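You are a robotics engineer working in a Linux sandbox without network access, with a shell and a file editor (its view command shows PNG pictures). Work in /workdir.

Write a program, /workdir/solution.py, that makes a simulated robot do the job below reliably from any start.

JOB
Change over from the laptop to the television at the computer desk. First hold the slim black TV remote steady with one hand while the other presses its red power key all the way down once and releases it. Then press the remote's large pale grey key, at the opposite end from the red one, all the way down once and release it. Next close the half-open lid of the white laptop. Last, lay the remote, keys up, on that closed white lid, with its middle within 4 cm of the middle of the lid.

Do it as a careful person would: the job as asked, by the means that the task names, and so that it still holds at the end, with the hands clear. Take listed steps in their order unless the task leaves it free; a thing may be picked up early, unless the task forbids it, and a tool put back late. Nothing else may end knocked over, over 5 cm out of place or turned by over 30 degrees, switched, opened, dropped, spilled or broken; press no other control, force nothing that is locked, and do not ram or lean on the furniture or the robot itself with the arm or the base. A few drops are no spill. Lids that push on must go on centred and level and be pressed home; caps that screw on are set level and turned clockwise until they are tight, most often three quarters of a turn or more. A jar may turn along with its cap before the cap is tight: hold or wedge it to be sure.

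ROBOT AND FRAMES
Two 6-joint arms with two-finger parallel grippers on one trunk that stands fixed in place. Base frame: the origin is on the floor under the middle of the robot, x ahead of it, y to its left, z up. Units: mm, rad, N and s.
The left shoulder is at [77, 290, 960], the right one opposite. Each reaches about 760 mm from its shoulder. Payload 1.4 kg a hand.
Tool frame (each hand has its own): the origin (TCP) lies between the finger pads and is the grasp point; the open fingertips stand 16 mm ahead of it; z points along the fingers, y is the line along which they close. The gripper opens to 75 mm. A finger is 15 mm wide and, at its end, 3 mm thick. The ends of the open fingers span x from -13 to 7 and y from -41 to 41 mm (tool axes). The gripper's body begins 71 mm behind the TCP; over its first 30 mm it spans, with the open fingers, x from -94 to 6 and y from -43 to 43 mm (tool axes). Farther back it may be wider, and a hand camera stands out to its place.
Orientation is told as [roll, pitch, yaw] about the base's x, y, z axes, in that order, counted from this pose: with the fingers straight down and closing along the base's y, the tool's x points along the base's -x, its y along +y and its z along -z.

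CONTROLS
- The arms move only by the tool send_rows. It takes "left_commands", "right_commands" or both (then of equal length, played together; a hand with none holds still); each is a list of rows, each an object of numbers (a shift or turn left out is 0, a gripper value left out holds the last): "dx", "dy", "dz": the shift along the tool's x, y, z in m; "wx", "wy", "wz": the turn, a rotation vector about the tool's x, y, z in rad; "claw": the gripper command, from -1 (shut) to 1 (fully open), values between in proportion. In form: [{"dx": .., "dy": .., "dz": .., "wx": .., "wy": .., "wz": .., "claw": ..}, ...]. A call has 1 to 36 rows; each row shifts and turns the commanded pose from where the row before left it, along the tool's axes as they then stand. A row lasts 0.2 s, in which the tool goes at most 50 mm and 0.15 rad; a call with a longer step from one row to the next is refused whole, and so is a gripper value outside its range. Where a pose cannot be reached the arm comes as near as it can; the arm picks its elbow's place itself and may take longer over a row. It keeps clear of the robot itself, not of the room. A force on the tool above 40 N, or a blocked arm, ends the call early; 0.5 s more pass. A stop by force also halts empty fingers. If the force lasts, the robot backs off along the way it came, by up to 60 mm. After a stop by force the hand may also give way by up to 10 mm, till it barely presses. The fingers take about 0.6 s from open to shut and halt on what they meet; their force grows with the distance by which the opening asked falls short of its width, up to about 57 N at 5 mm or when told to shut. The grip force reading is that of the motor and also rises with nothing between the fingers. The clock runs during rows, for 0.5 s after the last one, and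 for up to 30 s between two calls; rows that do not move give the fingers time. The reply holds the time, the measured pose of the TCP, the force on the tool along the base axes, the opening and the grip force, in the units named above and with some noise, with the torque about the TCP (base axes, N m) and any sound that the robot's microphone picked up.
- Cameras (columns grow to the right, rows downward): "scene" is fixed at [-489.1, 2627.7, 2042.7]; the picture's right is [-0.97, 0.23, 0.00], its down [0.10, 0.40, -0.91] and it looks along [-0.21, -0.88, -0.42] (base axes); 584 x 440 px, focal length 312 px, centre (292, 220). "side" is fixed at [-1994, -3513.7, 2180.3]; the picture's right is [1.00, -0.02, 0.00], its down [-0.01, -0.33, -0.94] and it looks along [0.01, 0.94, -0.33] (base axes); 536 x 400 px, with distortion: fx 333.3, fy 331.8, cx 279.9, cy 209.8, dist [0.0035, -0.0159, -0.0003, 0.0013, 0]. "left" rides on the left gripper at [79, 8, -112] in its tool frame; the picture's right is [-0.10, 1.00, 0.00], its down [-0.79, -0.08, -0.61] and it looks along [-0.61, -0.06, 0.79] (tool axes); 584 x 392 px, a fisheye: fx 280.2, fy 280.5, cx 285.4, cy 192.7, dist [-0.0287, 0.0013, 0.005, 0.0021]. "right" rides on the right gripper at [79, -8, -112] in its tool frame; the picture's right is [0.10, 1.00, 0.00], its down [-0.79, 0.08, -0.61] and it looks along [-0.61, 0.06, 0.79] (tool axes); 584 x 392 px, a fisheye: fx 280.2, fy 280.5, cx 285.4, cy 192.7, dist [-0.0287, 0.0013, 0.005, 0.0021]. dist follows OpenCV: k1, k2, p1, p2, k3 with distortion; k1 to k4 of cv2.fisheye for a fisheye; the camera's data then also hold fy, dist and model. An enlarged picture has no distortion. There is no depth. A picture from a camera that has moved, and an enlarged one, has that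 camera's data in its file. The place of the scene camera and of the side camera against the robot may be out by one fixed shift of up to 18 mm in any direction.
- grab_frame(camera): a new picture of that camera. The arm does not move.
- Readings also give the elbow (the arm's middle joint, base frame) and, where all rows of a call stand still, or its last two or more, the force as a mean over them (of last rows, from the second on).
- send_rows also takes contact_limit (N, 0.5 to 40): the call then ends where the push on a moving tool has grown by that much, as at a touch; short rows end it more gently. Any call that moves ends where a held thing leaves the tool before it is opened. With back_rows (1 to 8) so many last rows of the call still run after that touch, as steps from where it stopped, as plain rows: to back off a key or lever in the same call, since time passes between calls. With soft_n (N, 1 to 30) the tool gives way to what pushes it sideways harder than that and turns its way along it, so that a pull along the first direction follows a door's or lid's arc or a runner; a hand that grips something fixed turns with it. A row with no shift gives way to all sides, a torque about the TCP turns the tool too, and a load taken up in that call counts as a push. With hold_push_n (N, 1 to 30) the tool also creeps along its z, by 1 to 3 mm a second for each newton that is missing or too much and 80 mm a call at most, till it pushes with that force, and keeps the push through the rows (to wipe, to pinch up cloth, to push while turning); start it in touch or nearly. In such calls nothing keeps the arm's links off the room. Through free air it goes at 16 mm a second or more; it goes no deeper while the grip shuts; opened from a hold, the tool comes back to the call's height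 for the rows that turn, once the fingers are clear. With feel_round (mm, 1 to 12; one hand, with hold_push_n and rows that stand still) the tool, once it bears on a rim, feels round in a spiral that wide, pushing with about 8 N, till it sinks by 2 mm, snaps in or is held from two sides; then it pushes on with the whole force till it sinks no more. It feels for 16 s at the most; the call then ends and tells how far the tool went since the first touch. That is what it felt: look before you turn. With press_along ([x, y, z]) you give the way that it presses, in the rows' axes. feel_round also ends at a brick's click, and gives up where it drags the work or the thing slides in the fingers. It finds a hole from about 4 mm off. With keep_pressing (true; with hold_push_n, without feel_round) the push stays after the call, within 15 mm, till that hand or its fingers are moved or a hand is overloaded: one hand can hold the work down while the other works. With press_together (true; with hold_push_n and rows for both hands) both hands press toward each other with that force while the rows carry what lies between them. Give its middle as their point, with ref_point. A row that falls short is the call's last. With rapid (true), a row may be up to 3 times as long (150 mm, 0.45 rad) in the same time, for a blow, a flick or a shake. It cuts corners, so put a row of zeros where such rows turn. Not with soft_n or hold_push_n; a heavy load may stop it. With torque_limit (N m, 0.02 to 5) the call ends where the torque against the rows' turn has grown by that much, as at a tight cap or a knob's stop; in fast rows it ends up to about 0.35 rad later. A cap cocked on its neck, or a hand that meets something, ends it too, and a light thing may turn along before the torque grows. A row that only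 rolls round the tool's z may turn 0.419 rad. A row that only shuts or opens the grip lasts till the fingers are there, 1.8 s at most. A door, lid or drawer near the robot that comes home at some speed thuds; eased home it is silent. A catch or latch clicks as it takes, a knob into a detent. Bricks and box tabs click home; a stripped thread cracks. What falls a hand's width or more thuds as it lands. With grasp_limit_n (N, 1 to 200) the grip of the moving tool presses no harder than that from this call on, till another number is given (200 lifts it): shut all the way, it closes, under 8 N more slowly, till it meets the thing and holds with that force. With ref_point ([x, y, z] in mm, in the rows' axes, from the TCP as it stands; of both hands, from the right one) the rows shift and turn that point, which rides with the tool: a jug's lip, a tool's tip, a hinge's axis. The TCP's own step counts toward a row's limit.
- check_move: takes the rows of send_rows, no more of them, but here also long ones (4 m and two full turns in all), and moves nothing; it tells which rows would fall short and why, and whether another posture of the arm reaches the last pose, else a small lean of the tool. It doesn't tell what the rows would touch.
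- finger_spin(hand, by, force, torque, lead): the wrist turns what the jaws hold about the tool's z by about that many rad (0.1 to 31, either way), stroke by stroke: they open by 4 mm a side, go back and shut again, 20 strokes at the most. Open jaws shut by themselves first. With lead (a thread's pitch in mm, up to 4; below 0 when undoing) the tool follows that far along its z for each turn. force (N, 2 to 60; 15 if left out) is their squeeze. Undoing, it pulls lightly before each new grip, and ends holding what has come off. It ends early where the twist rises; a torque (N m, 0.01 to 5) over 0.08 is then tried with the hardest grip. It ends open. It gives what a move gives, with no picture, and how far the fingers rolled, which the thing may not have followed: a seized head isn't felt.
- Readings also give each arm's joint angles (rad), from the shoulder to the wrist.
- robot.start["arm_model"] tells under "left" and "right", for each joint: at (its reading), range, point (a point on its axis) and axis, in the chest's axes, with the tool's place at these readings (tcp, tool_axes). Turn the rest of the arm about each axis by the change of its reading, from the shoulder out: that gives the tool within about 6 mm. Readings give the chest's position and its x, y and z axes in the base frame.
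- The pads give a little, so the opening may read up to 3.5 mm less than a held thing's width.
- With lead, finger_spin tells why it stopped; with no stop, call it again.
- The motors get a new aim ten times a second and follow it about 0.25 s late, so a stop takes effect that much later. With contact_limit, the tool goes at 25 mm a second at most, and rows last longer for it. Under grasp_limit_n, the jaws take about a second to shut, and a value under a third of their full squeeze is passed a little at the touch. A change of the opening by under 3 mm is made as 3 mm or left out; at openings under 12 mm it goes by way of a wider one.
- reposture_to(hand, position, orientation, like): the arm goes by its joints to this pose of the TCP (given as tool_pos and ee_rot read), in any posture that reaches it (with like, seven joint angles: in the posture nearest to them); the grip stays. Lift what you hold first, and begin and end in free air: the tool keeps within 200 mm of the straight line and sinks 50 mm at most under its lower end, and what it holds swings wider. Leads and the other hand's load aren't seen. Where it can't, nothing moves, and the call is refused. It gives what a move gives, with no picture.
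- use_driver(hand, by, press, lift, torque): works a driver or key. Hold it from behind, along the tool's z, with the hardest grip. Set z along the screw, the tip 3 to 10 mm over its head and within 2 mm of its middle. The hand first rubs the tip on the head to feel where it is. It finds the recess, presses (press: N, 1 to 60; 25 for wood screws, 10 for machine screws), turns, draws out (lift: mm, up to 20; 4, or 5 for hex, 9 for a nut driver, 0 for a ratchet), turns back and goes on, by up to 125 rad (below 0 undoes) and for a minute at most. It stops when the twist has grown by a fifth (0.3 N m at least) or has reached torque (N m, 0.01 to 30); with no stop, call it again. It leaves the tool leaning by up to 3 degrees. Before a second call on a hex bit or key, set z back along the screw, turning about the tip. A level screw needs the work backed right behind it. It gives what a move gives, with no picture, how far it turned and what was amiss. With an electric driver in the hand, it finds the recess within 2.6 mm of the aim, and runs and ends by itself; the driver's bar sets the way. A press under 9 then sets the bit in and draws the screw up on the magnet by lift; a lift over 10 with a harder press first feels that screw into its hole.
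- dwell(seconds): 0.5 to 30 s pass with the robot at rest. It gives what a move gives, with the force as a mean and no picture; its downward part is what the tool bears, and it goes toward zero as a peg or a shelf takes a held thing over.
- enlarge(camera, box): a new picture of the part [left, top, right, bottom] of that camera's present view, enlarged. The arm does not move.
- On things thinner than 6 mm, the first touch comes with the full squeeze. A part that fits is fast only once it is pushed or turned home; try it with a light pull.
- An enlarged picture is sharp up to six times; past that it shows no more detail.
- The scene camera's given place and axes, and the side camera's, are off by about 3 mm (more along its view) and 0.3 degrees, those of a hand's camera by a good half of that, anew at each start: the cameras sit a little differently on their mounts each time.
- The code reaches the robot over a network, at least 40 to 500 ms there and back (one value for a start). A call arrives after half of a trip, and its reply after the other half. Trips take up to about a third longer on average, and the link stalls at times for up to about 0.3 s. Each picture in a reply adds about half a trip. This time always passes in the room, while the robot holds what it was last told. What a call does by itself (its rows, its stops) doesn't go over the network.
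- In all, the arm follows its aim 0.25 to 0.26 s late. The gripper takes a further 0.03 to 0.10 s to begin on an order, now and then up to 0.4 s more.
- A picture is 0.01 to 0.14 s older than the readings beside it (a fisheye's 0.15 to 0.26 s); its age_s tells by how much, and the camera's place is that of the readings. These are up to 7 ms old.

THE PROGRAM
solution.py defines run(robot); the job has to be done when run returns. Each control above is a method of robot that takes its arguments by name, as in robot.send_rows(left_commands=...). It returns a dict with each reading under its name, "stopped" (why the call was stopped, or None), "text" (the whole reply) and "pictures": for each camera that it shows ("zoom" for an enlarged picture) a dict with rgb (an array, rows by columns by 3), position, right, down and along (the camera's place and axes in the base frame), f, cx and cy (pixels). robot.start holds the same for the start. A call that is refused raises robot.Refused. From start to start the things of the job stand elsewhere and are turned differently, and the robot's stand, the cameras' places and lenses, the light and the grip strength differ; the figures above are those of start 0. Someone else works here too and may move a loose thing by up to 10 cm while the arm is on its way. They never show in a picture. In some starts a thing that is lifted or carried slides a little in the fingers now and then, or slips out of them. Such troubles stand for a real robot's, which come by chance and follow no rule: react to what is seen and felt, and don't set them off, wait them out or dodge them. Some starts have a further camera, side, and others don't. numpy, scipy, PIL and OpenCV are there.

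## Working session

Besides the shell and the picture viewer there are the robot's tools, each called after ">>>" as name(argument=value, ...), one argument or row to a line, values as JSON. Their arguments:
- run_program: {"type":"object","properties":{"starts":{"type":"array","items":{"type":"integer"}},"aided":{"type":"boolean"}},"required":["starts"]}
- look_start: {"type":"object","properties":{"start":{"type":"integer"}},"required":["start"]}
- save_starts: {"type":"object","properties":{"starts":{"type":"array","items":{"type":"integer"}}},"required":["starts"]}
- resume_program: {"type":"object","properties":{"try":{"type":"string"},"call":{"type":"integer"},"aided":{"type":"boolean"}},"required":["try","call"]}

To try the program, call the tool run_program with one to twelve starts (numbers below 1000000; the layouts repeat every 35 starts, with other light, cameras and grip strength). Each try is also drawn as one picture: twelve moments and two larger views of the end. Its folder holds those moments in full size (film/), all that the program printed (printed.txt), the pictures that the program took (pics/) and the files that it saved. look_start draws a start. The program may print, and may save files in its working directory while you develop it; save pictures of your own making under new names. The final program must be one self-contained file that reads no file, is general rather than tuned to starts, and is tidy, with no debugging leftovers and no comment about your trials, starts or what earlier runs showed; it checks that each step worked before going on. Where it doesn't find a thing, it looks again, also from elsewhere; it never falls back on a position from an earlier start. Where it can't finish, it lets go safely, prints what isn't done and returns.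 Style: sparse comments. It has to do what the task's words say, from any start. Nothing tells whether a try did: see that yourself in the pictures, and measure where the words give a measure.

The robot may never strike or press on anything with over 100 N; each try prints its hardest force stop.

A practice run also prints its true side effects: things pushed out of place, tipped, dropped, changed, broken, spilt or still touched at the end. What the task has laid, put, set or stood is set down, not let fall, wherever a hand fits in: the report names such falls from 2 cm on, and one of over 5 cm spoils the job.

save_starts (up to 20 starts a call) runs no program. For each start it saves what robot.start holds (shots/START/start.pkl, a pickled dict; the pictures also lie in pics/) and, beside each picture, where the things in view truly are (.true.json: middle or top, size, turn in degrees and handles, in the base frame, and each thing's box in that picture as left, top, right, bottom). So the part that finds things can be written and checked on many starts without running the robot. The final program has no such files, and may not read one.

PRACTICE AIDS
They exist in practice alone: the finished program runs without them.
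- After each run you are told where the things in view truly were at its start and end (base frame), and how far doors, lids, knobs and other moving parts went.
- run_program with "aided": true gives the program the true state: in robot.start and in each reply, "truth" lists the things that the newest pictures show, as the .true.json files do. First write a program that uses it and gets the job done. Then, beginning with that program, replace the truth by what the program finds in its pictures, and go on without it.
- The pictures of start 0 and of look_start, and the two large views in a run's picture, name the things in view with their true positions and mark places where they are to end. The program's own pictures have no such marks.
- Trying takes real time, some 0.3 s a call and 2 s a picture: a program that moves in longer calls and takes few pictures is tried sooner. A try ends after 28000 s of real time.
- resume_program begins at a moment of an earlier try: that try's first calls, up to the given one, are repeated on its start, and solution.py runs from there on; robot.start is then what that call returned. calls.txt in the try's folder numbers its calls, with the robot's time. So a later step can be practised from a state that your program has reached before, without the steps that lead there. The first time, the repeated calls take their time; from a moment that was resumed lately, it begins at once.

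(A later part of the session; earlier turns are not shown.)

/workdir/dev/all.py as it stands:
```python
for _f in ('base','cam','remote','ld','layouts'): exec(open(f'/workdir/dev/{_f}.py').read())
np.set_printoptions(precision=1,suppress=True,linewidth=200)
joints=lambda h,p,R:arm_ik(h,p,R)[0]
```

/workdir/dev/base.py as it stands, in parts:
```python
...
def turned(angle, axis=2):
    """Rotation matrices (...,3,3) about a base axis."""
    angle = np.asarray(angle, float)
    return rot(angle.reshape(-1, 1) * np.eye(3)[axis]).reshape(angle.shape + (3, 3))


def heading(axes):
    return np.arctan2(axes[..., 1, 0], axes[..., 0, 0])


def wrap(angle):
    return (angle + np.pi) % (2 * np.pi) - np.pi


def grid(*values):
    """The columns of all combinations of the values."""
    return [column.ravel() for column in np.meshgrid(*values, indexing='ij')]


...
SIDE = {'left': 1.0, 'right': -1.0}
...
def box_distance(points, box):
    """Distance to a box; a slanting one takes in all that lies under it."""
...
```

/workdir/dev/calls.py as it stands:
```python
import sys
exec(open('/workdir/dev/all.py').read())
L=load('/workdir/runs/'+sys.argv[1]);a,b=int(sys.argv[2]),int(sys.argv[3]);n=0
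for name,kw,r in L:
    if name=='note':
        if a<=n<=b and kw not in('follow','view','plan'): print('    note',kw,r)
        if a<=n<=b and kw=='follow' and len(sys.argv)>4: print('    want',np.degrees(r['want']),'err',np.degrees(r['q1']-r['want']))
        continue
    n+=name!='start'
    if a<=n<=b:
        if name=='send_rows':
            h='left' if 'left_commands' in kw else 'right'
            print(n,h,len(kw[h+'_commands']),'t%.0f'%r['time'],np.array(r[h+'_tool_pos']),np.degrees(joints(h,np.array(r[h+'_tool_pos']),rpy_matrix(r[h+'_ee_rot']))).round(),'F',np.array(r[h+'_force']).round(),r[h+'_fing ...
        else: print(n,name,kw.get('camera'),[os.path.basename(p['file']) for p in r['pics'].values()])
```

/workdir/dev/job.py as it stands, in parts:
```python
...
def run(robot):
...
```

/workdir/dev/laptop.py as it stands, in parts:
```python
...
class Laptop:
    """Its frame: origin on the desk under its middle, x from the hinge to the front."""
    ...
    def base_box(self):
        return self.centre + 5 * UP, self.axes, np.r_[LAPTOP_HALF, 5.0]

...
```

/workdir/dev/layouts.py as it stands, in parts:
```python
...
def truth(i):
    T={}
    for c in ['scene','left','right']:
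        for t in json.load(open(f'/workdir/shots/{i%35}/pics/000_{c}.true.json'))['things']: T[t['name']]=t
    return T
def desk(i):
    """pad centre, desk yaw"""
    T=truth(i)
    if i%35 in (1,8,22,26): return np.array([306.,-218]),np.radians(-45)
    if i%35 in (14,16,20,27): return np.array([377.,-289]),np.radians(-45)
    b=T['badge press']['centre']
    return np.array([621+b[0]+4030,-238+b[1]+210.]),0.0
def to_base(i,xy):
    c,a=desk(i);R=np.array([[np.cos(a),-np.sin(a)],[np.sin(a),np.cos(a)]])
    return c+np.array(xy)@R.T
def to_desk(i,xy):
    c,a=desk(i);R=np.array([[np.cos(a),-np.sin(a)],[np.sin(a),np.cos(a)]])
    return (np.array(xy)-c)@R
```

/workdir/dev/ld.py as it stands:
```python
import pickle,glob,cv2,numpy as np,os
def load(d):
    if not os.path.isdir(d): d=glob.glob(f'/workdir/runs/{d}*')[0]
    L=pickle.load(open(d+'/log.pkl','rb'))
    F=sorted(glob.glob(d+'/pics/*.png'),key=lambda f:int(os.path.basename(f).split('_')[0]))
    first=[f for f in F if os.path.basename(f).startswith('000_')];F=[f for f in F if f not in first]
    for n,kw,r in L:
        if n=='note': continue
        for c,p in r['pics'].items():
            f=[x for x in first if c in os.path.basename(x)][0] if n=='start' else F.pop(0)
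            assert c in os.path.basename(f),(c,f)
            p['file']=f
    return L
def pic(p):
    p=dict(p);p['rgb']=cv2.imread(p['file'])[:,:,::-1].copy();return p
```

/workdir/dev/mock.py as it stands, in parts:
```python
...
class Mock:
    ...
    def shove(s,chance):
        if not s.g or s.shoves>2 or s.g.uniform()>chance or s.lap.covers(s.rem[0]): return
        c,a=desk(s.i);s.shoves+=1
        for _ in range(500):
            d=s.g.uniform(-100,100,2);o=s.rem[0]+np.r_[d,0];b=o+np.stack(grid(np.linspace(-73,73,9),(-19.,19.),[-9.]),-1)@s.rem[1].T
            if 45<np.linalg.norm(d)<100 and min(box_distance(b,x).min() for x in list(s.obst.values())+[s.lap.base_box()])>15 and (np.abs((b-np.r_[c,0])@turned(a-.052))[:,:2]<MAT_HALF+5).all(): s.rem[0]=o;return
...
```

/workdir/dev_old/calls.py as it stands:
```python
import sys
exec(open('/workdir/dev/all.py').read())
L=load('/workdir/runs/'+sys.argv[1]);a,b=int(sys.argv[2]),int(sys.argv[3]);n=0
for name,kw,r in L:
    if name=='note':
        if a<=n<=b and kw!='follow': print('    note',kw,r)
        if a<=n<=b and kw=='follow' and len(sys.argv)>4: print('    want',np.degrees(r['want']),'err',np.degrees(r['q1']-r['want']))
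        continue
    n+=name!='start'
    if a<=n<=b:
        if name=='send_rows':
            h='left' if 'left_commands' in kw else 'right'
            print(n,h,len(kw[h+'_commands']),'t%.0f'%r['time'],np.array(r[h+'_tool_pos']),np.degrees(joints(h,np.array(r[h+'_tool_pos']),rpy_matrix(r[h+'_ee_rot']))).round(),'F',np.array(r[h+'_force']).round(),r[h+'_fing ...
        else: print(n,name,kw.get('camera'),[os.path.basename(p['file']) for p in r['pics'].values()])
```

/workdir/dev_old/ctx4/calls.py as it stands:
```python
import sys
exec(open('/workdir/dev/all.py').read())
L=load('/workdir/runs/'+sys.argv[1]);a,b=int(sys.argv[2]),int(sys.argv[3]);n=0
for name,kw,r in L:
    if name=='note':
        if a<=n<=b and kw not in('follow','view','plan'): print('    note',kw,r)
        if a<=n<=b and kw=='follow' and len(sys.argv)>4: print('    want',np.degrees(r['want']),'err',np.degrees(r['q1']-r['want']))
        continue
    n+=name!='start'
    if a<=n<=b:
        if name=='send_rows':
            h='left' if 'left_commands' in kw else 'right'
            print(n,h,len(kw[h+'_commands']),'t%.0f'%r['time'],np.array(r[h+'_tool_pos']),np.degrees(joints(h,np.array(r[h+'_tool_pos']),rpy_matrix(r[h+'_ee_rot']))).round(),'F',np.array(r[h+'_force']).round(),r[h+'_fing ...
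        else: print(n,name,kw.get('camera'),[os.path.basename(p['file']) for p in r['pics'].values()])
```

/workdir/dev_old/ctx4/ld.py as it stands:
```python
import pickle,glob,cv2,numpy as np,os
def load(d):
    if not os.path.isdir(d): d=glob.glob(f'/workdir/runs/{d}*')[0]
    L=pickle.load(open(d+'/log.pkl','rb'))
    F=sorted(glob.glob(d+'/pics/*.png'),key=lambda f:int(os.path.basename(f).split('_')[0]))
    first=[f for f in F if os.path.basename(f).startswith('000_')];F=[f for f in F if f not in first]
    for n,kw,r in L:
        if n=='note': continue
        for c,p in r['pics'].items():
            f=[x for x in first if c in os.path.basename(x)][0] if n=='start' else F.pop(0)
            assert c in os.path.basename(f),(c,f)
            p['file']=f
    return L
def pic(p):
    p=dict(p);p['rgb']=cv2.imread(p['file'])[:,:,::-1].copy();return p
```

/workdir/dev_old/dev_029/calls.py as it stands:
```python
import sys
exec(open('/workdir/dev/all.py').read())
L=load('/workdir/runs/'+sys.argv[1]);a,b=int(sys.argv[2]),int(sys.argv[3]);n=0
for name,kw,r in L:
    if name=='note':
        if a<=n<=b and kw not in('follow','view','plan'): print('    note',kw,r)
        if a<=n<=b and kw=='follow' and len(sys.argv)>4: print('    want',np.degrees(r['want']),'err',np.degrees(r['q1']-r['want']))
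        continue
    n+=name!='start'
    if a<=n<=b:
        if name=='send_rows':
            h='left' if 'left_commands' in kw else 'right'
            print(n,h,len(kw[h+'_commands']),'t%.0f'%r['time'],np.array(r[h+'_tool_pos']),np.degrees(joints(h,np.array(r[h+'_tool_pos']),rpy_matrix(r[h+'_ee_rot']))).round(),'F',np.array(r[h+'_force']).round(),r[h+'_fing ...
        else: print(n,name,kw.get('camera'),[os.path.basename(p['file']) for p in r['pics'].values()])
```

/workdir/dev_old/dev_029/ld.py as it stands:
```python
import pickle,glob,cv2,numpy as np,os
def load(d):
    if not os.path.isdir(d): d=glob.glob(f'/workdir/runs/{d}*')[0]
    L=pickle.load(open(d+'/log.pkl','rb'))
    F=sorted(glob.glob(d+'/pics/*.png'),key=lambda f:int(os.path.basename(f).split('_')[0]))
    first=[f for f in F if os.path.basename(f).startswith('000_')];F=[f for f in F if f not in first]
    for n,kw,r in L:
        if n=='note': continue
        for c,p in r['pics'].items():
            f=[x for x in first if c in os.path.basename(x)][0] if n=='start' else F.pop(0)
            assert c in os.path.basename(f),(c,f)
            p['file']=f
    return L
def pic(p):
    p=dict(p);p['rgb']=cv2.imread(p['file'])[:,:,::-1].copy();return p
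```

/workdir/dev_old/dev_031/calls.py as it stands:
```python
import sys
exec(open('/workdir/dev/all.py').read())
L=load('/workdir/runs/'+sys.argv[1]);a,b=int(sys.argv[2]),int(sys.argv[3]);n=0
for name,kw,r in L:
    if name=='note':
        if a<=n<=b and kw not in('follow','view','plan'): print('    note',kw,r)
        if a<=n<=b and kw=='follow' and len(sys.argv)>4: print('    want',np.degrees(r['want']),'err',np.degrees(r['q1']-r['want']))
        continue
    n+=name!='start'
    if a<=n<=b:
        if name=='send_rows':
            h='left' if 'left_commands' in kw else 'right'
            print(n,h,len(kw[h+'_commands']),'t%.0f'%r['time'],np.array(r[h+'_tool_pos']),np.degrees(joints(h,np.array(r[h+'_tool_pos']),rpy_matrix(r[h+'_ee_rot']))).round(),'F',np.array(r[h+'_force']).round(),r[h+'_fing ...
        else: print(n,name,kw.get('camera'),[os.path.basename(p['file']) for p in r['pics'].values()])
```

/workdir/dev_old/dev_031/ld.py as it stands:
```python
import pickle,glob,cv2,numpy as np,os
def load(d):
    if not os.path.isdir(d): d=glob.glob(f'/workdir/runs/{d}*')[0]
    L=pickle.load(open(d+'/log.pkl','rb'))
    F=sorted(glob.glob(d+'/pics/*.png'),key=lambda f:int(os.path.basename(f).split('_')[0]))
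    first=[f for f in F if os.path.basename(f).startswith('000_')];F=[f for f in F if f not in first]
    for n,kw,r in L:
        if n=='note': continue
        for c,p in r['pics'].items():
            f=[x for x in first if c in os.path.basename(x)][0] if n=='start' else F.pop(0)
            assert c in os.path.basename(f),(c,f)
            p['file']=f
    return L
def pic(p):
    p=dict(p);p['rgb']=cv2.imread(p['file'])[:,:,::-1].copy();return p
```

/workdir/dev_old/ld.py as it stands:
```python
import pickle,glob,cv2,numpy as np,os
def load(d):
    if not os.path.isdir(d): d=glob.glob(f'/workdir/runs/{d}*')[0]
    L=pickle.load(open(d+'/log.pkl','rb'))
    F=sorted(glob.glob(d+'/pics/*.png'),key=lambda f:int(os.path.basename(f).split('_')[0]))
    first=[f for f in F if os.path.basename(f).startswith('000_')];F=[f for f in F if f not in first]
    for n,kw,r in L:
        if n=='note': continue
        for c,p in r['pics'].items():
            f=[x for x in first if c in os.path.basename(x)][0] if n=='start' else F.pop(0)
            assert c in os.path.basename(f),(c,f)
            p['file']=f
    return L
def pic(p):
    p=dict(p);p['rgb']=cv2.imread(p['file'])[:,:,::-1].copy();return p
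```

```bash
cd /workdir; python3 dev/rep.py 032 | cut -c1-260; for d in runs/032_*; do echo -n "$d: "; cat $d/printed.txt | head -3; echo; done
```

```text
032_start105 mat61% Pr10 Pl01 Pr10 Pl01 ? key41@8/451 (0 1 -1) x1 key32@8/386 (0 -1 -2) x1 lidl mv13/70% off350 layr off5 | m20 b70 l8 a40 53l:lid8(row6/7,b28) 54l:lid8(row3/4,b28) 56l:lid8(row2/3,b28) 
032_start114 Pl10 Pr01 key36@17/581 (-1 -0 -5) x1 key47@8/490 (-1 -1 -6) x1 lidl mv14/65% off296 layl off5 | m90 b165 l16 a37 
032_start120 Pr10 Pl01 ? key32@17/509 (1 2 -2) x1 key40@8/464 (1 -0 -3) x1 lidl mv9/90% off314 layr ? ? ? off10 | m18 b62 l19 a42 
032_start123 ? Pr10 Pl01 ? key31@17/494 (-0 1 -4) x1 key30@8/446 (-1 -3 -5) x1 lidl mv8/89% off260 layr off3 | m32 b78 l13 a33 
032_start124 Pr10 Pl01 ? key31@8/369 (-0 1 -1) x1 key34@8/413 (0 0 -2) x1 lidl mv10/74% off327 layl off4 | m32 b56 l21 a31 
032_start133 Pr10 Pl01 ? key35@8/399 (-0 0 -1) x1 key47@8/392 (0 -0 -1) x1 laptop61% lidl mv10/60% off325 layl [133 STOP stopped in row 1 (left hand): the held t] off321 layl off6 | m35 b38 l26 a33 
032_start134 Pr10 Pl01 Pl01 ? key35@8/340 (-1 0 -0) x1 key41@7/378 (0 0 -0) x1 lidl mv7/72% off375 layr off8 | m64 b91 l12 a31 53l:lid11(row0/7,b28) 55l:lid11(row3/11,b28) 
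032_start138 Pr10 Pl01 ? key36@8/386 (1 0 -1) x1 key43@8/377 (1 1 -1) x1 lidl mv8/59% off330 layr off8 | m37 b56 l27 a35 
032_start143 Pr10 Pl01 ? key34@8/488 (-2 -2 -2) x1 key43@8/452 (1 -1 -3) x1 lidr mv15/77% off317 layr ? ? ? off15 | m29 b79 l22 a35 
032_start152 Pr10 ? Pr01 key34@27/625 (0 0 -3) x1 key37@8/481 (1 1 -7) x1 lidl mv5/81% [122 thud] off308 layr off358 layr ? ? ? ? ? ? ? off22 | m42 b78 l46 a29 
032_start158 Pr10 Pl01 ? key30@8/490 (-0 1 -4) x1 key34@8/457 (-0 -1 -6) x1 lidl mv9/89% off301 layr off6 | m26 b78 l13 a22 
032_start173 Pr10 ? ? ? Pr10 Pl01 ? key33@8/396 (2 0 -0) x1 key47@8/336 (0 1 -1) x1 lidl mv10/59% off374 layr [144 STOP stopped in row 3 (right hand): the held ] off370 layr off3 | m30 b75 l32 a32 
runs/032_start105: 
runs/032_start114: 
runs/032_start120: 
runs/032_start123: 
runs/032_start124: 
runs/032_start133: 
runs/032_start134: 
runs/032_start138: 
runs/032_start143: 
runs/032_start152: 
runs/032_start158: 
runs/032_start173: 
```

View /workdir/runs/032_start138/film.png

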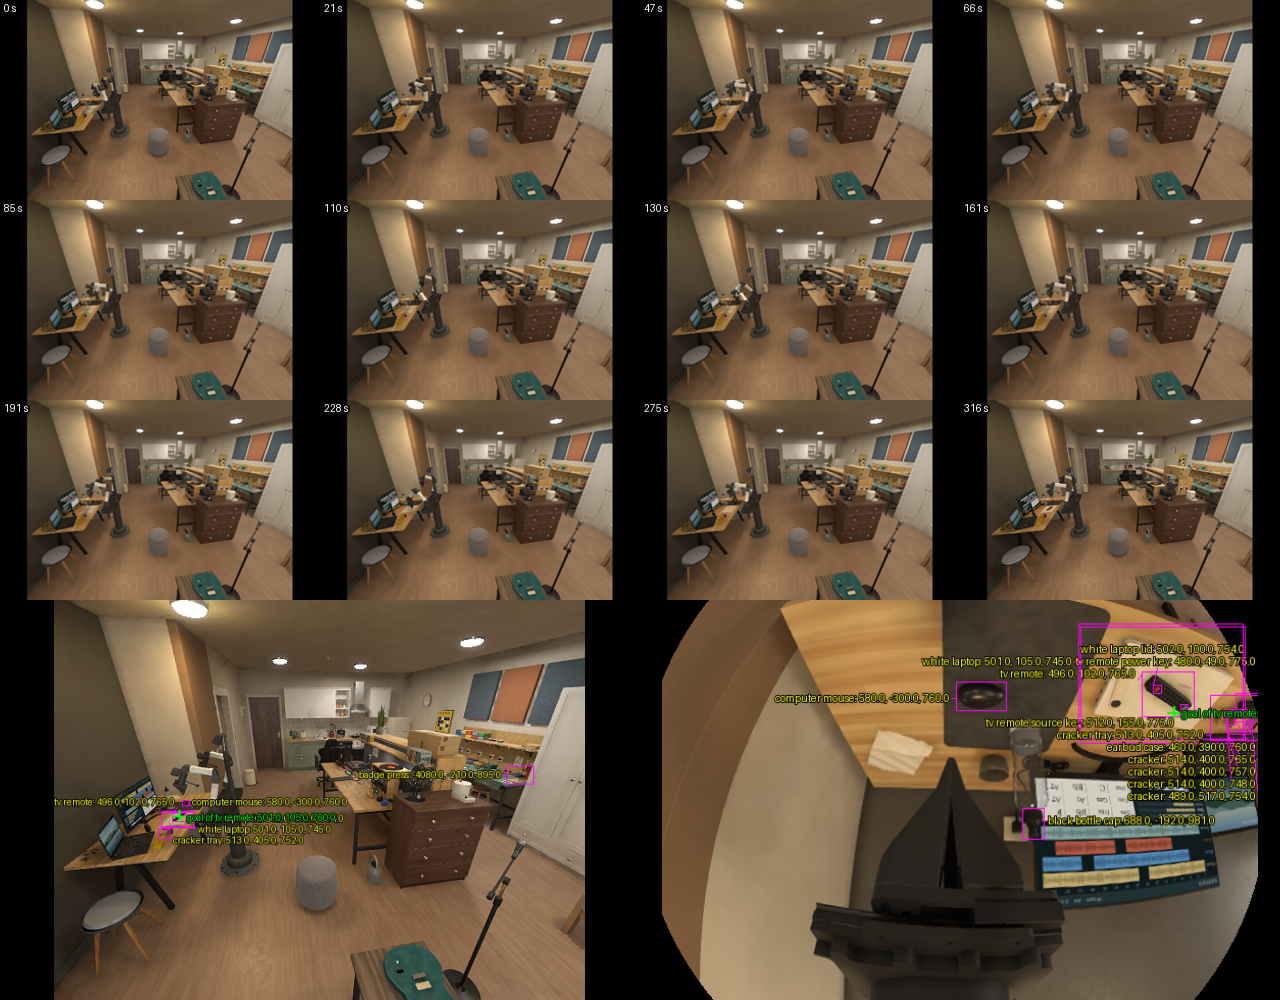

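```bash
cd /workdir && python3 dev/calls.py 032_start152 126 168 | cut -c1-210
```

```text
126 left 22 t222 [ 290.1  205.  1081.4] [-24. -10.  90.  80.   7. -16.] F [ 1. -1.  0.] 0.0  
127 right 13 t226 [ 303.8 -174.6 1092.3] [ 30.  -9.  88.  75. -10.  18.] F [-2. -2. -3.] 0.0  
128 grab_frame left ['156_left.png']
129 grab_frame right ['157_right.png']
    note shape {'name': 'laptop', 'pose': array([637.1, 110.3,  -1. ,   0. ]), 'share': np.float64(86.23207129414978)}
130 enlarge right ['158_zoom.png']
    note spot {'hand': 'right', 'pose': (array([ 539.9, -182.2,  760.3]), array([[-0.,  1.,  0.],
       [-1., -0., -0.],
       [-0., -0.,  1.]]))}
    note off {'off': np.float64(308.54708029456106), 'up': np.float64(99.99860327471836)}
    note lay {'hand': 'right', 'worth': np.float64(48.624683576994634), 'short': 12, 'turn': np.float64(-0.8377580409572782), 'grip': array([55.7, -0. , -0.8])}
131 left 13 t231 [ 284.8  334.8 1091.1] [  9. -17.  94.  79.  -0.   0.] F [ 1. -1.  2.] 0.0  
132 right 31 t238 [ 547.9 -209.9  829.3] [  2.  54.  63.  61.  40. -89.] F [ 1. -0.  1.] 0.0  
133 right 3 t240 [ 546.6 -210.2  829.2] [  2.  54.  62.  61.  40. -90.] F [-5.  1.  0.] 59.8  
134 enlarge right ['163_zoom.png']
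    note spot {'hand': 'right', 'pose': (array([ 559.7, -240.3,  758.6]), array([[-0.,  1.,  0.],
       [-1., -0., -0.],
       [-0., -0.,  1.]]))}
135 right 6 t243 [ 545.4 -210.9  898.5] [  2.  51.  52.  74.  40. -90.] F [ 0.  0. -2.] 59.8  
136 enlarge right ['165_zoom.png']
    note spot {'hand': 'right', 'pose': (array([ 561.2, -239.7,  759.5]), array([[-0.,  1.,  0.],
       [-1., -0.,  0.],
       [ 0., -0.,  1.]]))}
    note off {'off': np.float64(358.0569090761051), 'up': np.float64(99.99992915801428)}
    note lay {'hand': 'right', 'worth': np.float64(50.90880567521328), 'short': 12, 'turn': np.float64(-0.8377580409572782), 'grip': array([55.7, -0. , -0.8])}
137 right 10 t246 [ 570.5 -268.1  828.6] [ -5.  66.  39.  78.  40. -99.] F [-8.  2. -1.] 59.8  
138 enlarge right ['167_zoom.png']
    note spot {'hand': 'right', 'pose': (array([ 560.4, -241.2,  758.8]), array([[-0.,  1.,  0.],
       [-1., -0., -0.],
       [-0., -0.,  1.]]))}
139 right 6 t249 [ 567.3 -269.6  788.1] [ -5.  68.  46.  71.  40. -99.] F [-4.  1.  0.] 59.8  
140 enlarge right ['169_zoom.png']
    note spot {'hand': 'right', 'pose': (array([ 560.3, -228.9,  757. ]), array([[-0.,  1.,  0.],
       [-1., -0., -0.],
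       [-0., -0.,  1.]]))}
141 right 5 t252 [ 567.8 -259.6  759.1] [ -4.  69.  49.  65.  40. -98.] F [-7.  0.  2.] 59.8  
142 right 3 t253 [ 568.3 -259.2  759.3] [ -4.  69.  50.  64.  40. -98.] F [ 3. -2.  2.] 39.2  
143 enlarge right ['173_zoom.png']
    note spot {'hand': 'right', 'pose': None}
144 right 3 t254 [ 570.4 -262.1  792.9] [ -4.  68.  44.  71.  39. -98.] F [ 9. -2. -2.] 39.2  
145 enlarge right ['175_zoom.png']
    note spot {'hand': 'right', 'pose': None}
146 right 6 t256 [ 569.9 -165.5  793.6] [  7.  55.  70.  38.  37. -66.] F [ 9. -0. -4.] 39.2  
147 enlarge right ['177_zoom.png']
    note spot {'hand': 'right', 'pose': None}
148 right 6 t258 [571.  -64.5 802.7] [ 19.  52.  76.  18.  27. -38.] F [-3. -2.  0.] 39.2  
149 enlarge right ['179_zoom.png']
    note spot {'hand': 'right', 'pose': None}
150 right 5 t260 [579.   14.4 806.3] [ 28.  57.  68.  13.  16. -20.] F [-7. -4.  0.] 39.2  
151 enlarge right ['181_zoom.png']
    note spot {'hand': 'right', 'pose': None}
152 right 5 t262 [581.9  96.4 804.9] [37. 71. 41. 23.  4. -5.] F [-10.  -8.  -0.] 39.2  
153 enlarge right ['183_zoom.png']
    note spot {'hand': 'right', 'pose': None}
154 right 3 t264 [580.2  95.4 793.3] [37. 72. 43. 22.  3. -5.] F [-3. -3.  0.] 39.2  
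155 right 3 t265 [582.1  96.7 790. ] [37. 72. 43. 20.  3. -5.] F [2. 1. 1.] 39.2  
156 right 5 t266 [582.8  97.1 788.1] [37. 72. 44. 19.  3. -5.] F [4. 4. 1.] 39.2  
    note set {'at': array([ 2. , -0.6,  0.9]), 'push': 1.2}
157 right 4 t268 [582.   96.9 789. ] [37. 71. 45. 19.  4. -5.] F [-7. -6.  1.] 39.2  
158 enlarge right ['189_zoom.png']
    note spot {'hand': 'right', 'pose': None}
159 right 3 t269 [584.2  98.2 790.9] [37. 71. 45. 18.  3. -5.] F [-1. -0.  0.] 60.5  
160 right 6 t271 [587.6 100.8 869.5] [37. 67. 36. 30.  4. -5.] F [-2. -2. -2.] 60.5  
161 right 34 t279 [ 308.6 -168.4 1094. ] [31. -9. 88. 73. -9. 18.] F [2. 2. 3.] 60.5  
162 right 3 t280 [ 307.3 -170.1 1093.3] [ 31.  -9.  88.  74. -10.  18.] F [0. 1. 1.] 0.0  
163 left 13 t284 [ 292.   204.4 1078.8] [-24.  -8.  89.  81.   7. -17.] F [-2.  2. -3.] 0.0  
164 grab_frame left ['196_left.png']
165 grab_frame right ['197_right.png']
    note shape {'name': 'laptop', 'pose': array([639.9, 109.6,  -1. ,   0. ]), 'share': np.float64(86.36695903652425)}
166 enlarge right ['198_zoom.png']
    note spot {'hand': 'right', 'pose': (array([630.6,  90. , 778.3]), array([[-0.8,  0.7,  0. ],
       [-0.7, -0.8, -0. ],
       [ 0. , -0. ,  1. ]]))}
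    note off {'off': np.float64(22.07557415882776), 'up': np.float64(99.99809090042798)}
167 left 13 t290 [ 282.2  336.2 1090. ] [ 10. -18.  94.  79.  -1.   2.] F [3. 1. 4.] 0.0  
168 right 13 t293 [ 314.5 -315.  1105.7] [ -3. -17.  92.  73.  -1.   1.] F [2. 1. 1.] 0.0  
```

```bash
cd /workdir && mkdir -p dev_old/dev_032 && cp dev/*.py dev_old/dev_032/ && cp solution.py dev_old/solution_032_logging.py && python3 - <<'E'
import sys,glob,os
exec(open('/workdir/dev/ld.py').read())
import numpy as np
miss=[];n=0
for d in sorted(glob.glob('/workdir/runs/0[23][0-9]_start*')):
    if os.path.basename(d)<'028': continue
    try: L=load(d)
    except Exception as e: continue
    B=[r for n_,k,r in L if n_=='note' and k=='boxes'];n+=1
    if not B or 'mouse' not in B[0]['boxes']: miss.append(os.path.basename(d))
print(n,miss)
E
python3 -m pyflakes --version; python3 -m pycodestyle --version; python3 -m black --version; grep -n "note(" dev/{base,cam,remote,laptop,outline,rig,job}.py | cut -c1-110; awk 'length>130' dev/{base,cam,remote,laptop,outline,rig,job}.py | grep -v "note(" | awk '{print length}' | tr '\n' ' '
```

```text
50 []
dev/rig.py:98:        self.robot.note('follow', hand=hand, q0=start, q1=self.read_joints(hand), aim=aim, lead=
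dev/rig.py:197:        self.robot.note('view', hand=hand, place=view.place, axes=view.axes, state=self.state.c
dev/job.py:66:        self.rig.robot.note('spot', hand=hand, pose=pose)
dev/job.py:119:            self.rig.robot.note('shape', name=name, pose=pose, share=share * 100)
dev/job.py:137:        self.rig.robot.note('moved', far=np.linalg.norm((pose - last)[:2]), share=100 * share)
dev/job.py:168:        self.rig.robot.note('boxes', mat=self.mat, boxes=dict(self.rig.boxes))
dev/job.py:284:            self.rig.robot.note('set', at=rig.pose(hand)[0] - p, push=push)
dev/job.py:391:        self.rig.robot.note('plan', score=best, plan=plan, daring=self.rig.daring)
dev/job.py:416:        self.rig.robot.note('press', room=room[i], cost=cost[i], tilt=np.degrees(np.arccos(-R[i
dev/job.py:426:                self.rig.robot.note('down', at=off @ self.remote[1], clicks=rig.clicks)
dev/job.py:435:                self.rig.robot.note('down+', at=(rig.pose(hand)[0] - target) @ self.remote[1], 
dev/job.py:438:        self.rig.robot.note('up', clicks=rig.clicks)
dev/job.py:493:        self.rig.robot.note('lid', hand=hand, worth=worth, u=u, r=r)
dev/job.py:508:            self.rig.robot.note('lidleg', height=height, at=(rig.tip(hand) - laptop.on_lid(r, u
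dev/job.py:537:        self.rig.robot.note('lay', hand=hand, worth=worth, short=short, turn=turn, grip=grip an
dev/job.py:544:            self.rig.robot.note('off', off=np.linalg.norm((origin - self.laptop.centre)[:2]), u
134 136 147 134 134 139 158 131 132 132 135 133 
python3.13: No module named pyflakes
python3.13: No module named pycodestyle
python3.13: No module named black
```

```bash
cd /workdir && cat dev/layouts.py && python3 - <<'E'
import pickle,sys,time,os
for _f in ('base','cam','remote','laptop','layouts'): exec(open(f'/workdir/dev/{_f}.py').read())
for i in range(35):
    T=truth(i);c,a=desk(i);r=T['tv remote'];l=T['white laptop'];f=np.array(l['centre'])-T['white laptop lid']['pivot']
    A=turned(a)[:2,:2]
    print(i,'desk',np.round(c),round(np.degrees(a)),'| rem',np.round(r['centre'][:2]),'rel',np.round((r['centre'][:2]-c)@A),round(np.degrees(wrap(np.radians(r['yaw']-90)-a))),'| lap',np.round(l['centre'][:2]),'rel',np.round((l['centre'][:2]-c)@A),round(np.degrees(wrap(math.atan2(f[1],f[0])-a))))
E
```

```text
import json,pickle,numpy as np
def truth(i):
    T={}
    for c in ['scene','left','right']:
        for t in json.load(open(f'/workdir/shots/{i%35}/pics/000_{c}.true.json'))['things']: T[t['name']]=t
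    return T
def desk(i):
    """pad centre, desk yaw"""
    T=truth(i)
    if i%35 in (1,8,22,26): return np.array([306.,-218]),np.radians(-45)
    if i%35 in (14,16,20,27): return np.array([377.,-289]),np.radians(-45)
    b=T['badge press']['centre']
    return np.array([621+b[0]+4030,-238+b[1]+210.]),0.0
def to_base(i,xy):
    c,a=desk(i);R=np.array([[np.cos(a),-np.sin(a)],[np.sin(a),np.cos(a)]])
    return c+np.array(xy)@R.T
def to_desk(i,xy):
    c,a=desk(i);R=np.array([[np.cos(a),-np.sin(a)],[np.sin(a),np.cos(a)]])
    return (np.array(xy)-c)@R
0 desk [ 621. -238.] 0 | rem [ 459. -150.] rel [-162.   88.] -37 | lap [485.  94.] rel [-136.  332.] -174
1 desk [ 306. -218.] -45 | rem [ 341. -153.] rel [-21.  71.] 35 | lap [497. 101.] rel [-91. 361.] -78
2 desk [ 621. -238.] 0 | rem [ 608. -164.] rel [-13.  74.] -34 | lap [540. 121.] rel [-81. 359.] -174
3 desk [ 671. -238.] 0 | rem [ 562. -156.] rel [-109.   82.] 12 | lap [579.  99.] rel [-92. 337.] 139
4 desk [ 621. -188.] 0 | rem [ 482. -177.] rel [-139.   11.] -30 | lap [533. 183.] rel [-88. 371.] -177
5 desk [ 671. -238.] 0 | rem [ 607. -172.] rel [-64.  66.] 16 | lap [603. 189.] rel [-68. 427.] -90
6 desk [ 621. -288.] 0 | rem [ 588. -196.] rel [-33.  92.] 4 | lap [520.  62.] rel [-101.  350.] -21
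7 desk [ 671. -138.] 0 | rem [ 533. -132.] rel [-138.    6.] -5 | lap [571. 224.] rel [-100.  362.] 146
8 desk [ 306. -218.] -45 | rem [296. -87.] rel [-100.   86.] -27 | lap [498. 132.] rel [-112.  383.] -7
9 desk [721. -88.] 0 | rem [ 611. -117.] rel [-110.  -29.] -54 | lap [612. 196.] rel [-109.  284.] -83
10 desk [ 671. -138.] 0 | rem [550. -82.] rel [-121.   56.] 48 | lap [576. 208.] rel [-95. 346.] -94
11 desk [ 621. -238.] 0 | rem [ 548. -157.] rel [-73.  81.] 6 | lap [543.  99.] rel [-78. 337.] 16
12 desk [ 721. -188.] 0 | rem [ 620. -111.] rel [-101.   77.] 26 | lap [623. 131.] rel [-98. 319.] -56
13 desk [ 571. -238.] 0 | rem [ 497. -179.] rel [-74.  59.] -74 | lap [531.  87.] rel [-40. 325.] -9
14 desk [ 377. -289.] -45 | rem [ 381. -207.] rel [-55.  61.] 27 | lap [593.  36.] rel [-77. 383.] 103
15 desk [ 671. -238.] 0 | rem [ 544. -168.] rel [-127.   70.] 43 | lap [537. 142.] rel [-134.  380.] 1
16 desk [ 377. -289.] -45 | rem [ 379. -211.] rel [-54.  57.] 20 | lap [556.   6.] rel [-82. 335.] 94
17 desk [ 671. -138.] 0 | rem [ 540. -153.] rel [-131.  -15.] 26 | lap [586. 222.] rel [-85. 360.] -107
18 desk [ 671. -238.] 0 | rem [ 563. -187.] rel [-108.   51.] 4 | lap [534.  96.] rel [-137.  334.] 3
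19 desk [ 521. -188.] 0 | rem [399. -95.] rel [-122.   93.] -2 | lap [508. 183.] rel [-13. 371.] -178
20 desk [ 377. -289.] -45 | rem [ 331. -143.] rel [-136.   71.] 29 | lap [578.  24.] rel [-79. 363.] 79
21 desk [ 621. -238.] 0 | rem [ 548. -179.] rel [-73.  59.] -2 | lap [509. 103.] rel [-112.  341.] 162
22 desk [ 306. -218.] -45 | rem [ 301. -145.] rel [-55.  48.] 0 | lap [465. 108.] rel [-118.  343.] -92
23 desk [ 621. -238.] 0 | rem [ 545. -145.] rel [-76.  93.] -29 | lap [559. 115.] rel [-62. 353.] -175
24 desk [ 621. -188.] 0 | rem [ 508. -135.] rel [-113.   53.] 10 | lap [523. 153.] rel [-98. 341.] -131
25 desk [ 621. -188.] 0 | rem [ 500. -155.] rel [-121.   33.] 32 | lap [504. 176.] rel [-117.  364.] 162
26 desk [ 306. -218.] -45 | rem [ 292. -101.] rel [-93.  73.] 0 | lap [536. 120.] rel [-76. 402.] -96
27 desk [ 377. -289.] -45 | rem [ 373. -114.] rel [-127.  121.] 2 | lap [576.  38.] rel [-91. 372.] -90
28 desk [ 571. -188.] 0 | rem [ 502. -113.] rel [-69.  75.] 33 | lap [481. 157.] rel [-90. 345.] 176
29 desk [ 571. -238.] 0 | rem [ 418. -117.] rel [-153.  121.] -5 | lap [481. 134.] rel [-90. 372.] -171
30 desk [ 621. -188.] 0 | rem [ 540. -102.] rel [-81.  86.] 2 | lap [550. 157.] rel [-71. 345.] 3
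31 desk [ 621. -238.] 0 | rem [ 514. -140.] rel [-107.   98.] 4 | lap [516. 139.] rel [-105.  377.] -175
32 desk [ 621. -188.] 0 | rem [ 489. -131.] rel [-132.   57.] -20 | lap [512. 154.] rel [-109.  342.] 22
33 desk [ 571. -238.] 0 | rem [ 480. -212.] rel [-91.  26.] -63 | lap [501. 105.] rel [-70. 343.] -179
34 desk [ 571. -238.] 0 | rem [ 457. -160.] rel [-114.   78.] -43 | lap [542. 103.] rel [-29. 341.] -7
```

```bash
cd /workdir && cat > dev/mix.py <<'E'
import sys
src=open('/workdir/dev/mock.py').read().split("if __name__=='__main__':")[0]
exec(src)
def rel(i):
    T=truth(i);c,a=desk(i);r=T['tv remote'];l=T['white laptop'];f=np.array(l['centre'])-T['white laptop lid']['pivot']
    return to_desk(i,r['centre'][:2]),np.radians(r['yaw']-90)-a,to_desk(i,l['centre'][:2]),math.atan2(f[1],f[0])-a
REL=[rel(i) for i in range(35)]
for n in map(int,sys.argv[1:]):
    g=np.random.default_rng(n)
    while True:
        i,j,k=g.integers(35,size=3);c,a=desk(i)
        rp=to_base(i,REL[j][0]+g.normal(0,12,2));ry=REL[j][1]+a+g.normal(0,.3)
        lp=to_base(i,REL[k][2]+g.normal(0,10,2));ly=REL[k][3]+a+g.normal(0,.12)
        lap=Laptop(*lp,wrap(ly),.78);o=np.r_[rp,760.];b=o+np.stack(grid(np.linspace(-73,73,9),(-19.,19.),[-9.]),-1)@turned(ry).T
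        m=Mock(i,None)
        if min(box_distance(b,x).min() for x in list(m.obst.values())+[lap.base_box()])<15: continue
        if np.linalg.norm(lp-(60,300))>600 or max(np.linalg.norm(rp-(60,300)),np.linalg.norm(rp-(60,-300)))>725 or rp[0]<280: continue
        break
    m.rem=[o,turned(ry)];m.lap=lap
    if n%2: m.g=np.random.default_rng(n);m.shove(1)
    t=time.time();run(m);N=lambda tag:[k for n_,k in m.notes if n_==tag]
    print(n,(int(i),int(j),int(k)),np.round(rp),round(np.degrees(ry)),np.round(lp),round(np.degrees(wrap(ly))),'off',round(np.linalg.norm((m.rem[0]-m.lap.centre)[:2])),''.join('%s/%s%d '%(p[0][0],p[1],p[2]) for p in m.presses),'plan',' '.join('%d%s%d%d'%(k['score'],k['plan'][0][0],bool(k['plan'][2]),k['plan'][3]) if k['plan'] else 'NONE' for k in N('plan')),'pr',*['%d@%d/%d'%(k['room'],round(k['tilt']),k['reach']) for k in N('press')],
          'lid',[(k['hand'][0],round(k['worth'])) for k in N('lid')],'lay',[((k['hand'] or '-')[0],round(max(k['worth'],-999)),k['short']) for k in N('lay')],' '.join('%s%d'%(k[0],v) for k,v in m.low.items()),m.n,flush=True)
E
export OMP_NUM_THREADS=1; (timeout 560 python3 dev/mix.py $(seq 1000 1039) > tmp/x0.txt 2>&1 & timeout 560 python3 dev/mix.py $(seq 1040 1079) > tmp/x1.txt 2>&1; wait); cat tmp/x0.txt tmp/x1.txt > tmp/xall.txt; wc -l tmp/xall.txt; grep -B0 -A1 "Not done\|Error" tmp/xall.txt | cut -c1-300; python3 - <<'E'
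import re
for l in open('/workdir/tmp/xall.txt'):
    m=re.search(r'off (\d+) (.*) plan (.*) pr (.*) lid (.*) lay (.*\]) (.*)',l)
    if not m: continue
    low=dict((t[0],int(t[1:])) for t in m[7].split()[:-1])
    if int(m[1])>22 or m[2].count('/')!=2 or min(low[k] for k in 'mbalr')<10 or int(m[7].split()[-1])>190 or m[5].count('(')>1: print(l.strip()[:300])
E
```

```text
61 tmp/xall.txt
Not done: lay the remote on the lid (there is no room for the hands at the remote).
1007 (1, 2, 25) [ 357. -151.] -70 [473. 111.] 126 off 343 r/r1 g/r0  plan 87r10 96l01 pr 33@8/265 31@8/389 32@8/286 lid [('l', 33)] lay [('-', 0, 70), ('-', 0, 70), ('-', 0, 70)] m40 b44 a31 j5 w20 l17 r19 89
--
Not done: press the red key, press the grey key, close the lid, lay the remote on the lid (there is no room for the hands at the remote).
1011 (10, 9, 2) [ 540. -163.] -28 [595. 216.] -159 off 361  plan 84r10 96l01 NONE NONE NONE pr lid [] lay [] m40 b117 a233 j5 w117 l77 r26 32
--
Not done: press the red key, press the grey key, close the lid, lay the remote on the lid (there is no room for the hands at the remote).
1023 (9, 11, 23) [653. -19.] -9 [655. 250.] -176 off 299  plan 80r10 77r10 NONE NONE NONE pr lid [] lay [] m81 b141 a218 j9 w131 l129 r19 29
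--
Not done: press the red key, press the grey key, close the lid, lay the remote on the lid (the remote could not be taken hold of).
1042 (26, 12, 0) [290. -73.] -30 [456. 112.] 148 off 249  plan 89r10 89r10 85r10 87r10 88r10 83r10 83r10 82r10 83r10 83r10 84r10 85r10 88r10 86r10 pr lid [] lay [] m69 b30 a98 j9 w60 l28 r104 96
1007 (1, 2, 25) [ 357. -151.] -70 [473. 111.] 126 off 343 r/r1 g/r0  plan 87r10 96l01 pr 33@8/265 31@8/389 32@8/286 lid [('l', 33)] lay [('-', 0, 70), ('-', 0, 70), ('-', 0, 70)] m40 b44 a31 j5 w20 l17 r19 89
```

```bash
cd /workdir && cat > tmp/mixdbg.py <<'E'
import sys
src=open('/workdir/dev/mix.py').read()
hook='''
def trace(cls,name):
    f=getattr(cls,name)
    def g(self,*a,**k):
        r=f(self,*a,**k);rig=self if cls is Rig else self.rig;m=rig.robot
        print('   ',name,a[0] if a and isinstance(a[0],str) else '', 'ok' if r is not None and r is not False else r,'rem',np.round(m.rem[0]),round(np.degrees(heading(m.rem[1]))),(np.round(a[1]) if name=='travel' else ''));return r
    setattr(cls,name,g)
for nm in ('close_in','carry','grasp','plan_hold','plan_lay','press','view_from'): trace(Job,nm)
trace(Rig,'travel')
'''
exec(src.replace('REL=[',hook+'REL=[',1))
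E
export OMP_NUM_THREADS=1; (python3 tmp/mixdbg.py 1042 > tmp/d0.txt & python3 tmp/mixdbg.py 1011 1023 1007 > tmp/d1.txt; wait); head -32 tmp/d0.txt; grep -v "travel.*ok" tmp/d1.txt | cut -c1-200
```

```text
    travel right ok rem [290. -73. 760.] -30 [ 300. -190. 1085.]
    travel left ok rem [290. -73. 760.] -30 [ 300.  190. 1085.]
    travel right ok rem [290. -73. 760.] -30 [ 300. -190. 1085.]
    travel left ok rem [290. -73. 760.] -30 [ 300.  190. 1085.]
    travel right ok rem [290. -73. 760.] -30 [ 300. -190. 1085.]
    travel left ok rem [290. -73. 760.] -30 [ 300.  190. 1085.]
    travel right ok rem [290. -73. 760.] -30 [ 224. -170. 1010.]
    view_from right ok rem [290. -73. 760.] -30 
    plan_hold  ok rem [290. -73. 760.] -30 
    travel left ok rem [290. -73. 760.] -30 [ 300.  330. 1095.]
    travel right ok rem [290. -73. 760.] -30 [293. -74. 826.]
    close_in right ok rem [290. -73. 760.] -30 
    grasp right ok rem [290. -73. 760.] -30 
    carry right False rem [290. -73. 760.] -30 
    plan_hold  ok rem [290. -73. 760.] -30 
    travel right ok rem [290. -73. 760.] -30 [295. -76. 826.]
    close_in right ok rem [290. -73. 760.] -30 
    grasp right ok rem [290. -73. 760.] -30 
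    carry right False rem [290. -73. 760.] -30 
    plan_hold  ok rem [290. -73. 760.] -30 
    travel right ok rem [290. -73. 760.] -30 [295. -76. 826.]
    close_in right ok rem [290. -73. 760.] -30 
    grasp right ok rem [290. -73. 760.] -30 
    carry right False rem [290. -73. 760.] -30 
    plan_hold  ok rem [290. -73. 760.] -30 
    travel right ok rem [290. -73. 760.] -30 [295. -76. 826.]
    close_in right ok rem [290. -73. 760.] -30 
    grasp right ok rem [290. -73. 760.] -30 
    carry right False rem [290. -73. 760.] -30 
    plan_hold  ok rem [290. -73. 760.] -30 
    travel right ok rem [290. -73. 760.] -30 [295. -76. 826.]
    close_in right ok rem [290. -73. 760.] -30 
    view_from right ok rem [ 552. -221.  760.] -28 
    plan_hold  ok rem [ 552. -221.  760.] -28 
    close_in right ok rem [ 552. -221.  760.] -28 
    grasp right ok rem [ 552. -221.  760.] -28 
    carry right ok rem [ 492. -148.  760.] 90 
    plan_hold  ok rem [ 492. -148.  760.] 90 
    close_in left False rem [ 589. -145.  760.] 90 
    grasp left None rem [ 589. -145.  760.] 90 
    plan_hold  None rem [ 589. -145.  760.] 90 
    plan_hold  None rem [ 589. -145.  760.] 90 
    plan_hold  None rem [ 589. -145.  760.] 90 
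Not done: press the red key, press the grey key, close the lid, lay the remote on the lid (there is no room for the hands at the remote).
1011 (10, 9, 2) [ 540. -163.] -28 [595. 216.] -159 off 361  plan 84r10 96l01 NONE NONE NONE pr lid [] lay [] m40 b117 a233 j5 w117 l77 r26 32
    view_from right ok rem [ 606. -101.  760.] -9 
    plan_hold  ok rem [ 606. -101.  760.] -9 
    close_in right ok rem [ 606. -101.  760.] -9 
    grasp right ok rem [ 606. -101.  760.] -9 
    carry right ok rem [543. -96. 760.] 90 
    plan_hold  ok rem [543. -96. 760.] 90 
    close_in right False rem [583. -40. 760.] 90 
    grasp right None rem [583. -40. 760.] 90 
    plan_hold  None rem [583. -40. 760.] 90 
    plan_hold  None rem [583. -40. 760.] 90 
    plan_hold  None rem [583. -40. 760.] 90 
Not done: press the red key, press the grey key, close the lid, lay the remote on the lid (there is no room for the hands at the remote).
1023 (9, 11, 23) [653. -19.] -9 [655. 250.] -176 off 299  plan 80r10 77r10 NONE NONE NONE pr lid [] lay [] m81 b141 a218 j9 w131 l129 r19 29
    view_from right ok rem [ 296. -133.  760.] -70 
    plan_hold  ok rem [ 296. -133.  760.] -70 
    close_in right ok rem [ 296. -133.  760.] -70 
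    grasp right ok rem [ 296. -133.  760.] -70 
    carry right ok rem [272. -84. 760.] 90 
    plan_hold  ok rem [272. -84. 760.] 90 
    close_in left ok rem [272. -84. 760.] 90 
    grasp left ok rem [272. -84. 760.] 90 
    close_in right ok rem [272. -84. 760.] 90 
    press right ok rem [272. -84. 760.] 90 
    view_from right ok rem [272. -84. 760.] 90 
    close_in left False rem [ 212. -112.  760.] 90 
    press left False rem [ 212. -112.  760.] 90 
    view_from right ok rem [ 212. -112.  760.] 90 
    close_in right ok rem [ 212. -112.  760.] 90 
    press right ok rem [ 212. -112.  760.] 90 
    view_from right ok rem [ 212. -112.  760.] 90 
    plan_lay  None rem [ 212. -112.  760.] 90 
    plan_lay  None rem [ 212. -112.  760.] 90 
    plan_lay  None rem [ 212. -112.  760.] 90 
Not done: lay the remote on the lid (there is no room for the hands at the remote).
1007 (1, 2, 25) [ 357. -151.] -70 [473. 111.] 126 off 344 r/r1 g/r0  plan 87r10 97l01 pr 33@8/264 32@8/389 32@8/285 lid [('l', 33)] lay [('-', 0, 70), ('-', 0, 70), ('-', 0, 70)] m39 b47 a31 j8 w19 l1
```

```bash
cd /workdir; cat > tmp/shoves.py <<'E'
import sys,glob,os
for _f in ('base','layouts','ld'): exec(open(f'/workdir/dev/{_f}.py').read())
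n=0
for d in sorted(glob.glob('/workdir/runs/0[23][0-9]_start*')):
    if os.path.basename(d)<'028': continue
    try: L=load(d)
    except Exception as e: continue
    n+=1;s=int(d.split('start')[1]);last=None;phase='survey';held=False;out=[];t=0;c=0;nplan=0
    for name,k,r in L:
        if name=='note':
            if k in('plan','press','lid','lay'): phase=k;nplan+=1
            if k=='spot' and r['pose'] and phase!='survey':
                o,A=r['pose']
                if last is not None and not held and np.linalg.norm((o-last[0])[:2])>35: out.append('%s#%d t%.0f %s->%s d%s turn%.0f'%(phase,nplan,t,np.round(last[0][:2]),np.round(o[:2]),np.round((o-last[0])[:2]),np.degrees(wrap(heading(A)-heading(last[1])))))
                last=o,A;held=False
            if k=='spot' and r['pose'] and phase=='survey': last=r['pose']
        else:
            t=r.get('time',t)
            if any(30<r.get(h+'_finger_gap',0)<44 for h in SIDE): held=True
    t0=np.array(truth(s)['tv remote']['centre'][:2]);first=[r['pose'][0][:2] for name,k,r in L if name=='note' and k=='spot' and r['pose']]
    ip=[i for i,(name,k,r) in enumerate(L) if name=='note' and k=='plan'][0];pre=[r['pose'][0][:2] for name,k,r in L[:ip] if name=='note' and k=='spot' and r['pose']][-1]
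    if np.linalg.norm(pre-t0)>35: out.insert(0,'survey d%s'%np.round(pre-t0))
    if out: print(os.path.basename(d),'L%d'%(s%35),' | '.join(out))
print(n)
E
python3 tmp/shoves.py
```

```text
028_start79 L9 plan#2 t100 [ 542. -104.]->[ 571. -155.] d[ 29. -51.] turn1
028_start84 L14 plan#1 t37 [ 381. -206.]->[ 410. -242.] d[ 29. -36.] turn-0
029_start74 L4 plan#1 t54 [ 485. -175.]->[ 481. -235.] d[ -4. -60.] turn-6
029_start77 L7 plan#2 t86 [ 485. -191.]->[ 575. -142.] d[90. 48.] turn-1
029_start82 L12 lay#6 t250 [ 541. -179.]->[ 524. -255.] d[-17. -76.] turn-0
029_start86 L16 plan#2 t83 [ 304. -188.]->[ 267. -263.] d[-37. -75.] turn0
030_start81 L11 plan#1 t46 [ 559. -148.]->[ 498. -200.] d[-61. -52.] turn6
030_start85 L15 press#4 t152 [ 525. -214.]->[ 550. -170.] d[25. 44.] turn-1
030_start89 L19 plan#1 t50 [406. -91.]->[ 441. -129.] d[ 36. -37.] turn-1
031_start103 L33 plan#1 t65 [ 486. -201.]->[ 436. -220.] d[-50. -19.] turn-5
031_start117 L12 plan#1 t43 [ 616. -113.]->[ 703. -153.] d[ 87. -41.] turn3
031_start126 L21 plan#2 t106 [ 461. -260.]->[ 530. -203.] d[70. 56.] turn-3
031_start96 L26 plan#1 t47 [ 292. -101.]->[ 224. -134.] d[-68. -33.] turn-1
032_start105 L0 plan#2 t89 [ 477. -250.]->[ 548. -270.] d[ 71. -20.] turn-4
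032_start134 L29 plan#2 t97 [ 405. -166.]->[ 405. -226.] d[ -0. -60.] turn-1
032_start152 L12 lay#6 t240 [ 540. -182.]->[ 560. -240.] d[ 20. -58.] turn0
032_start173 L33 plan#1 t69 [ 484. -207.]->[ 428. -274.] d[-56. -67.] turn-2
50
```

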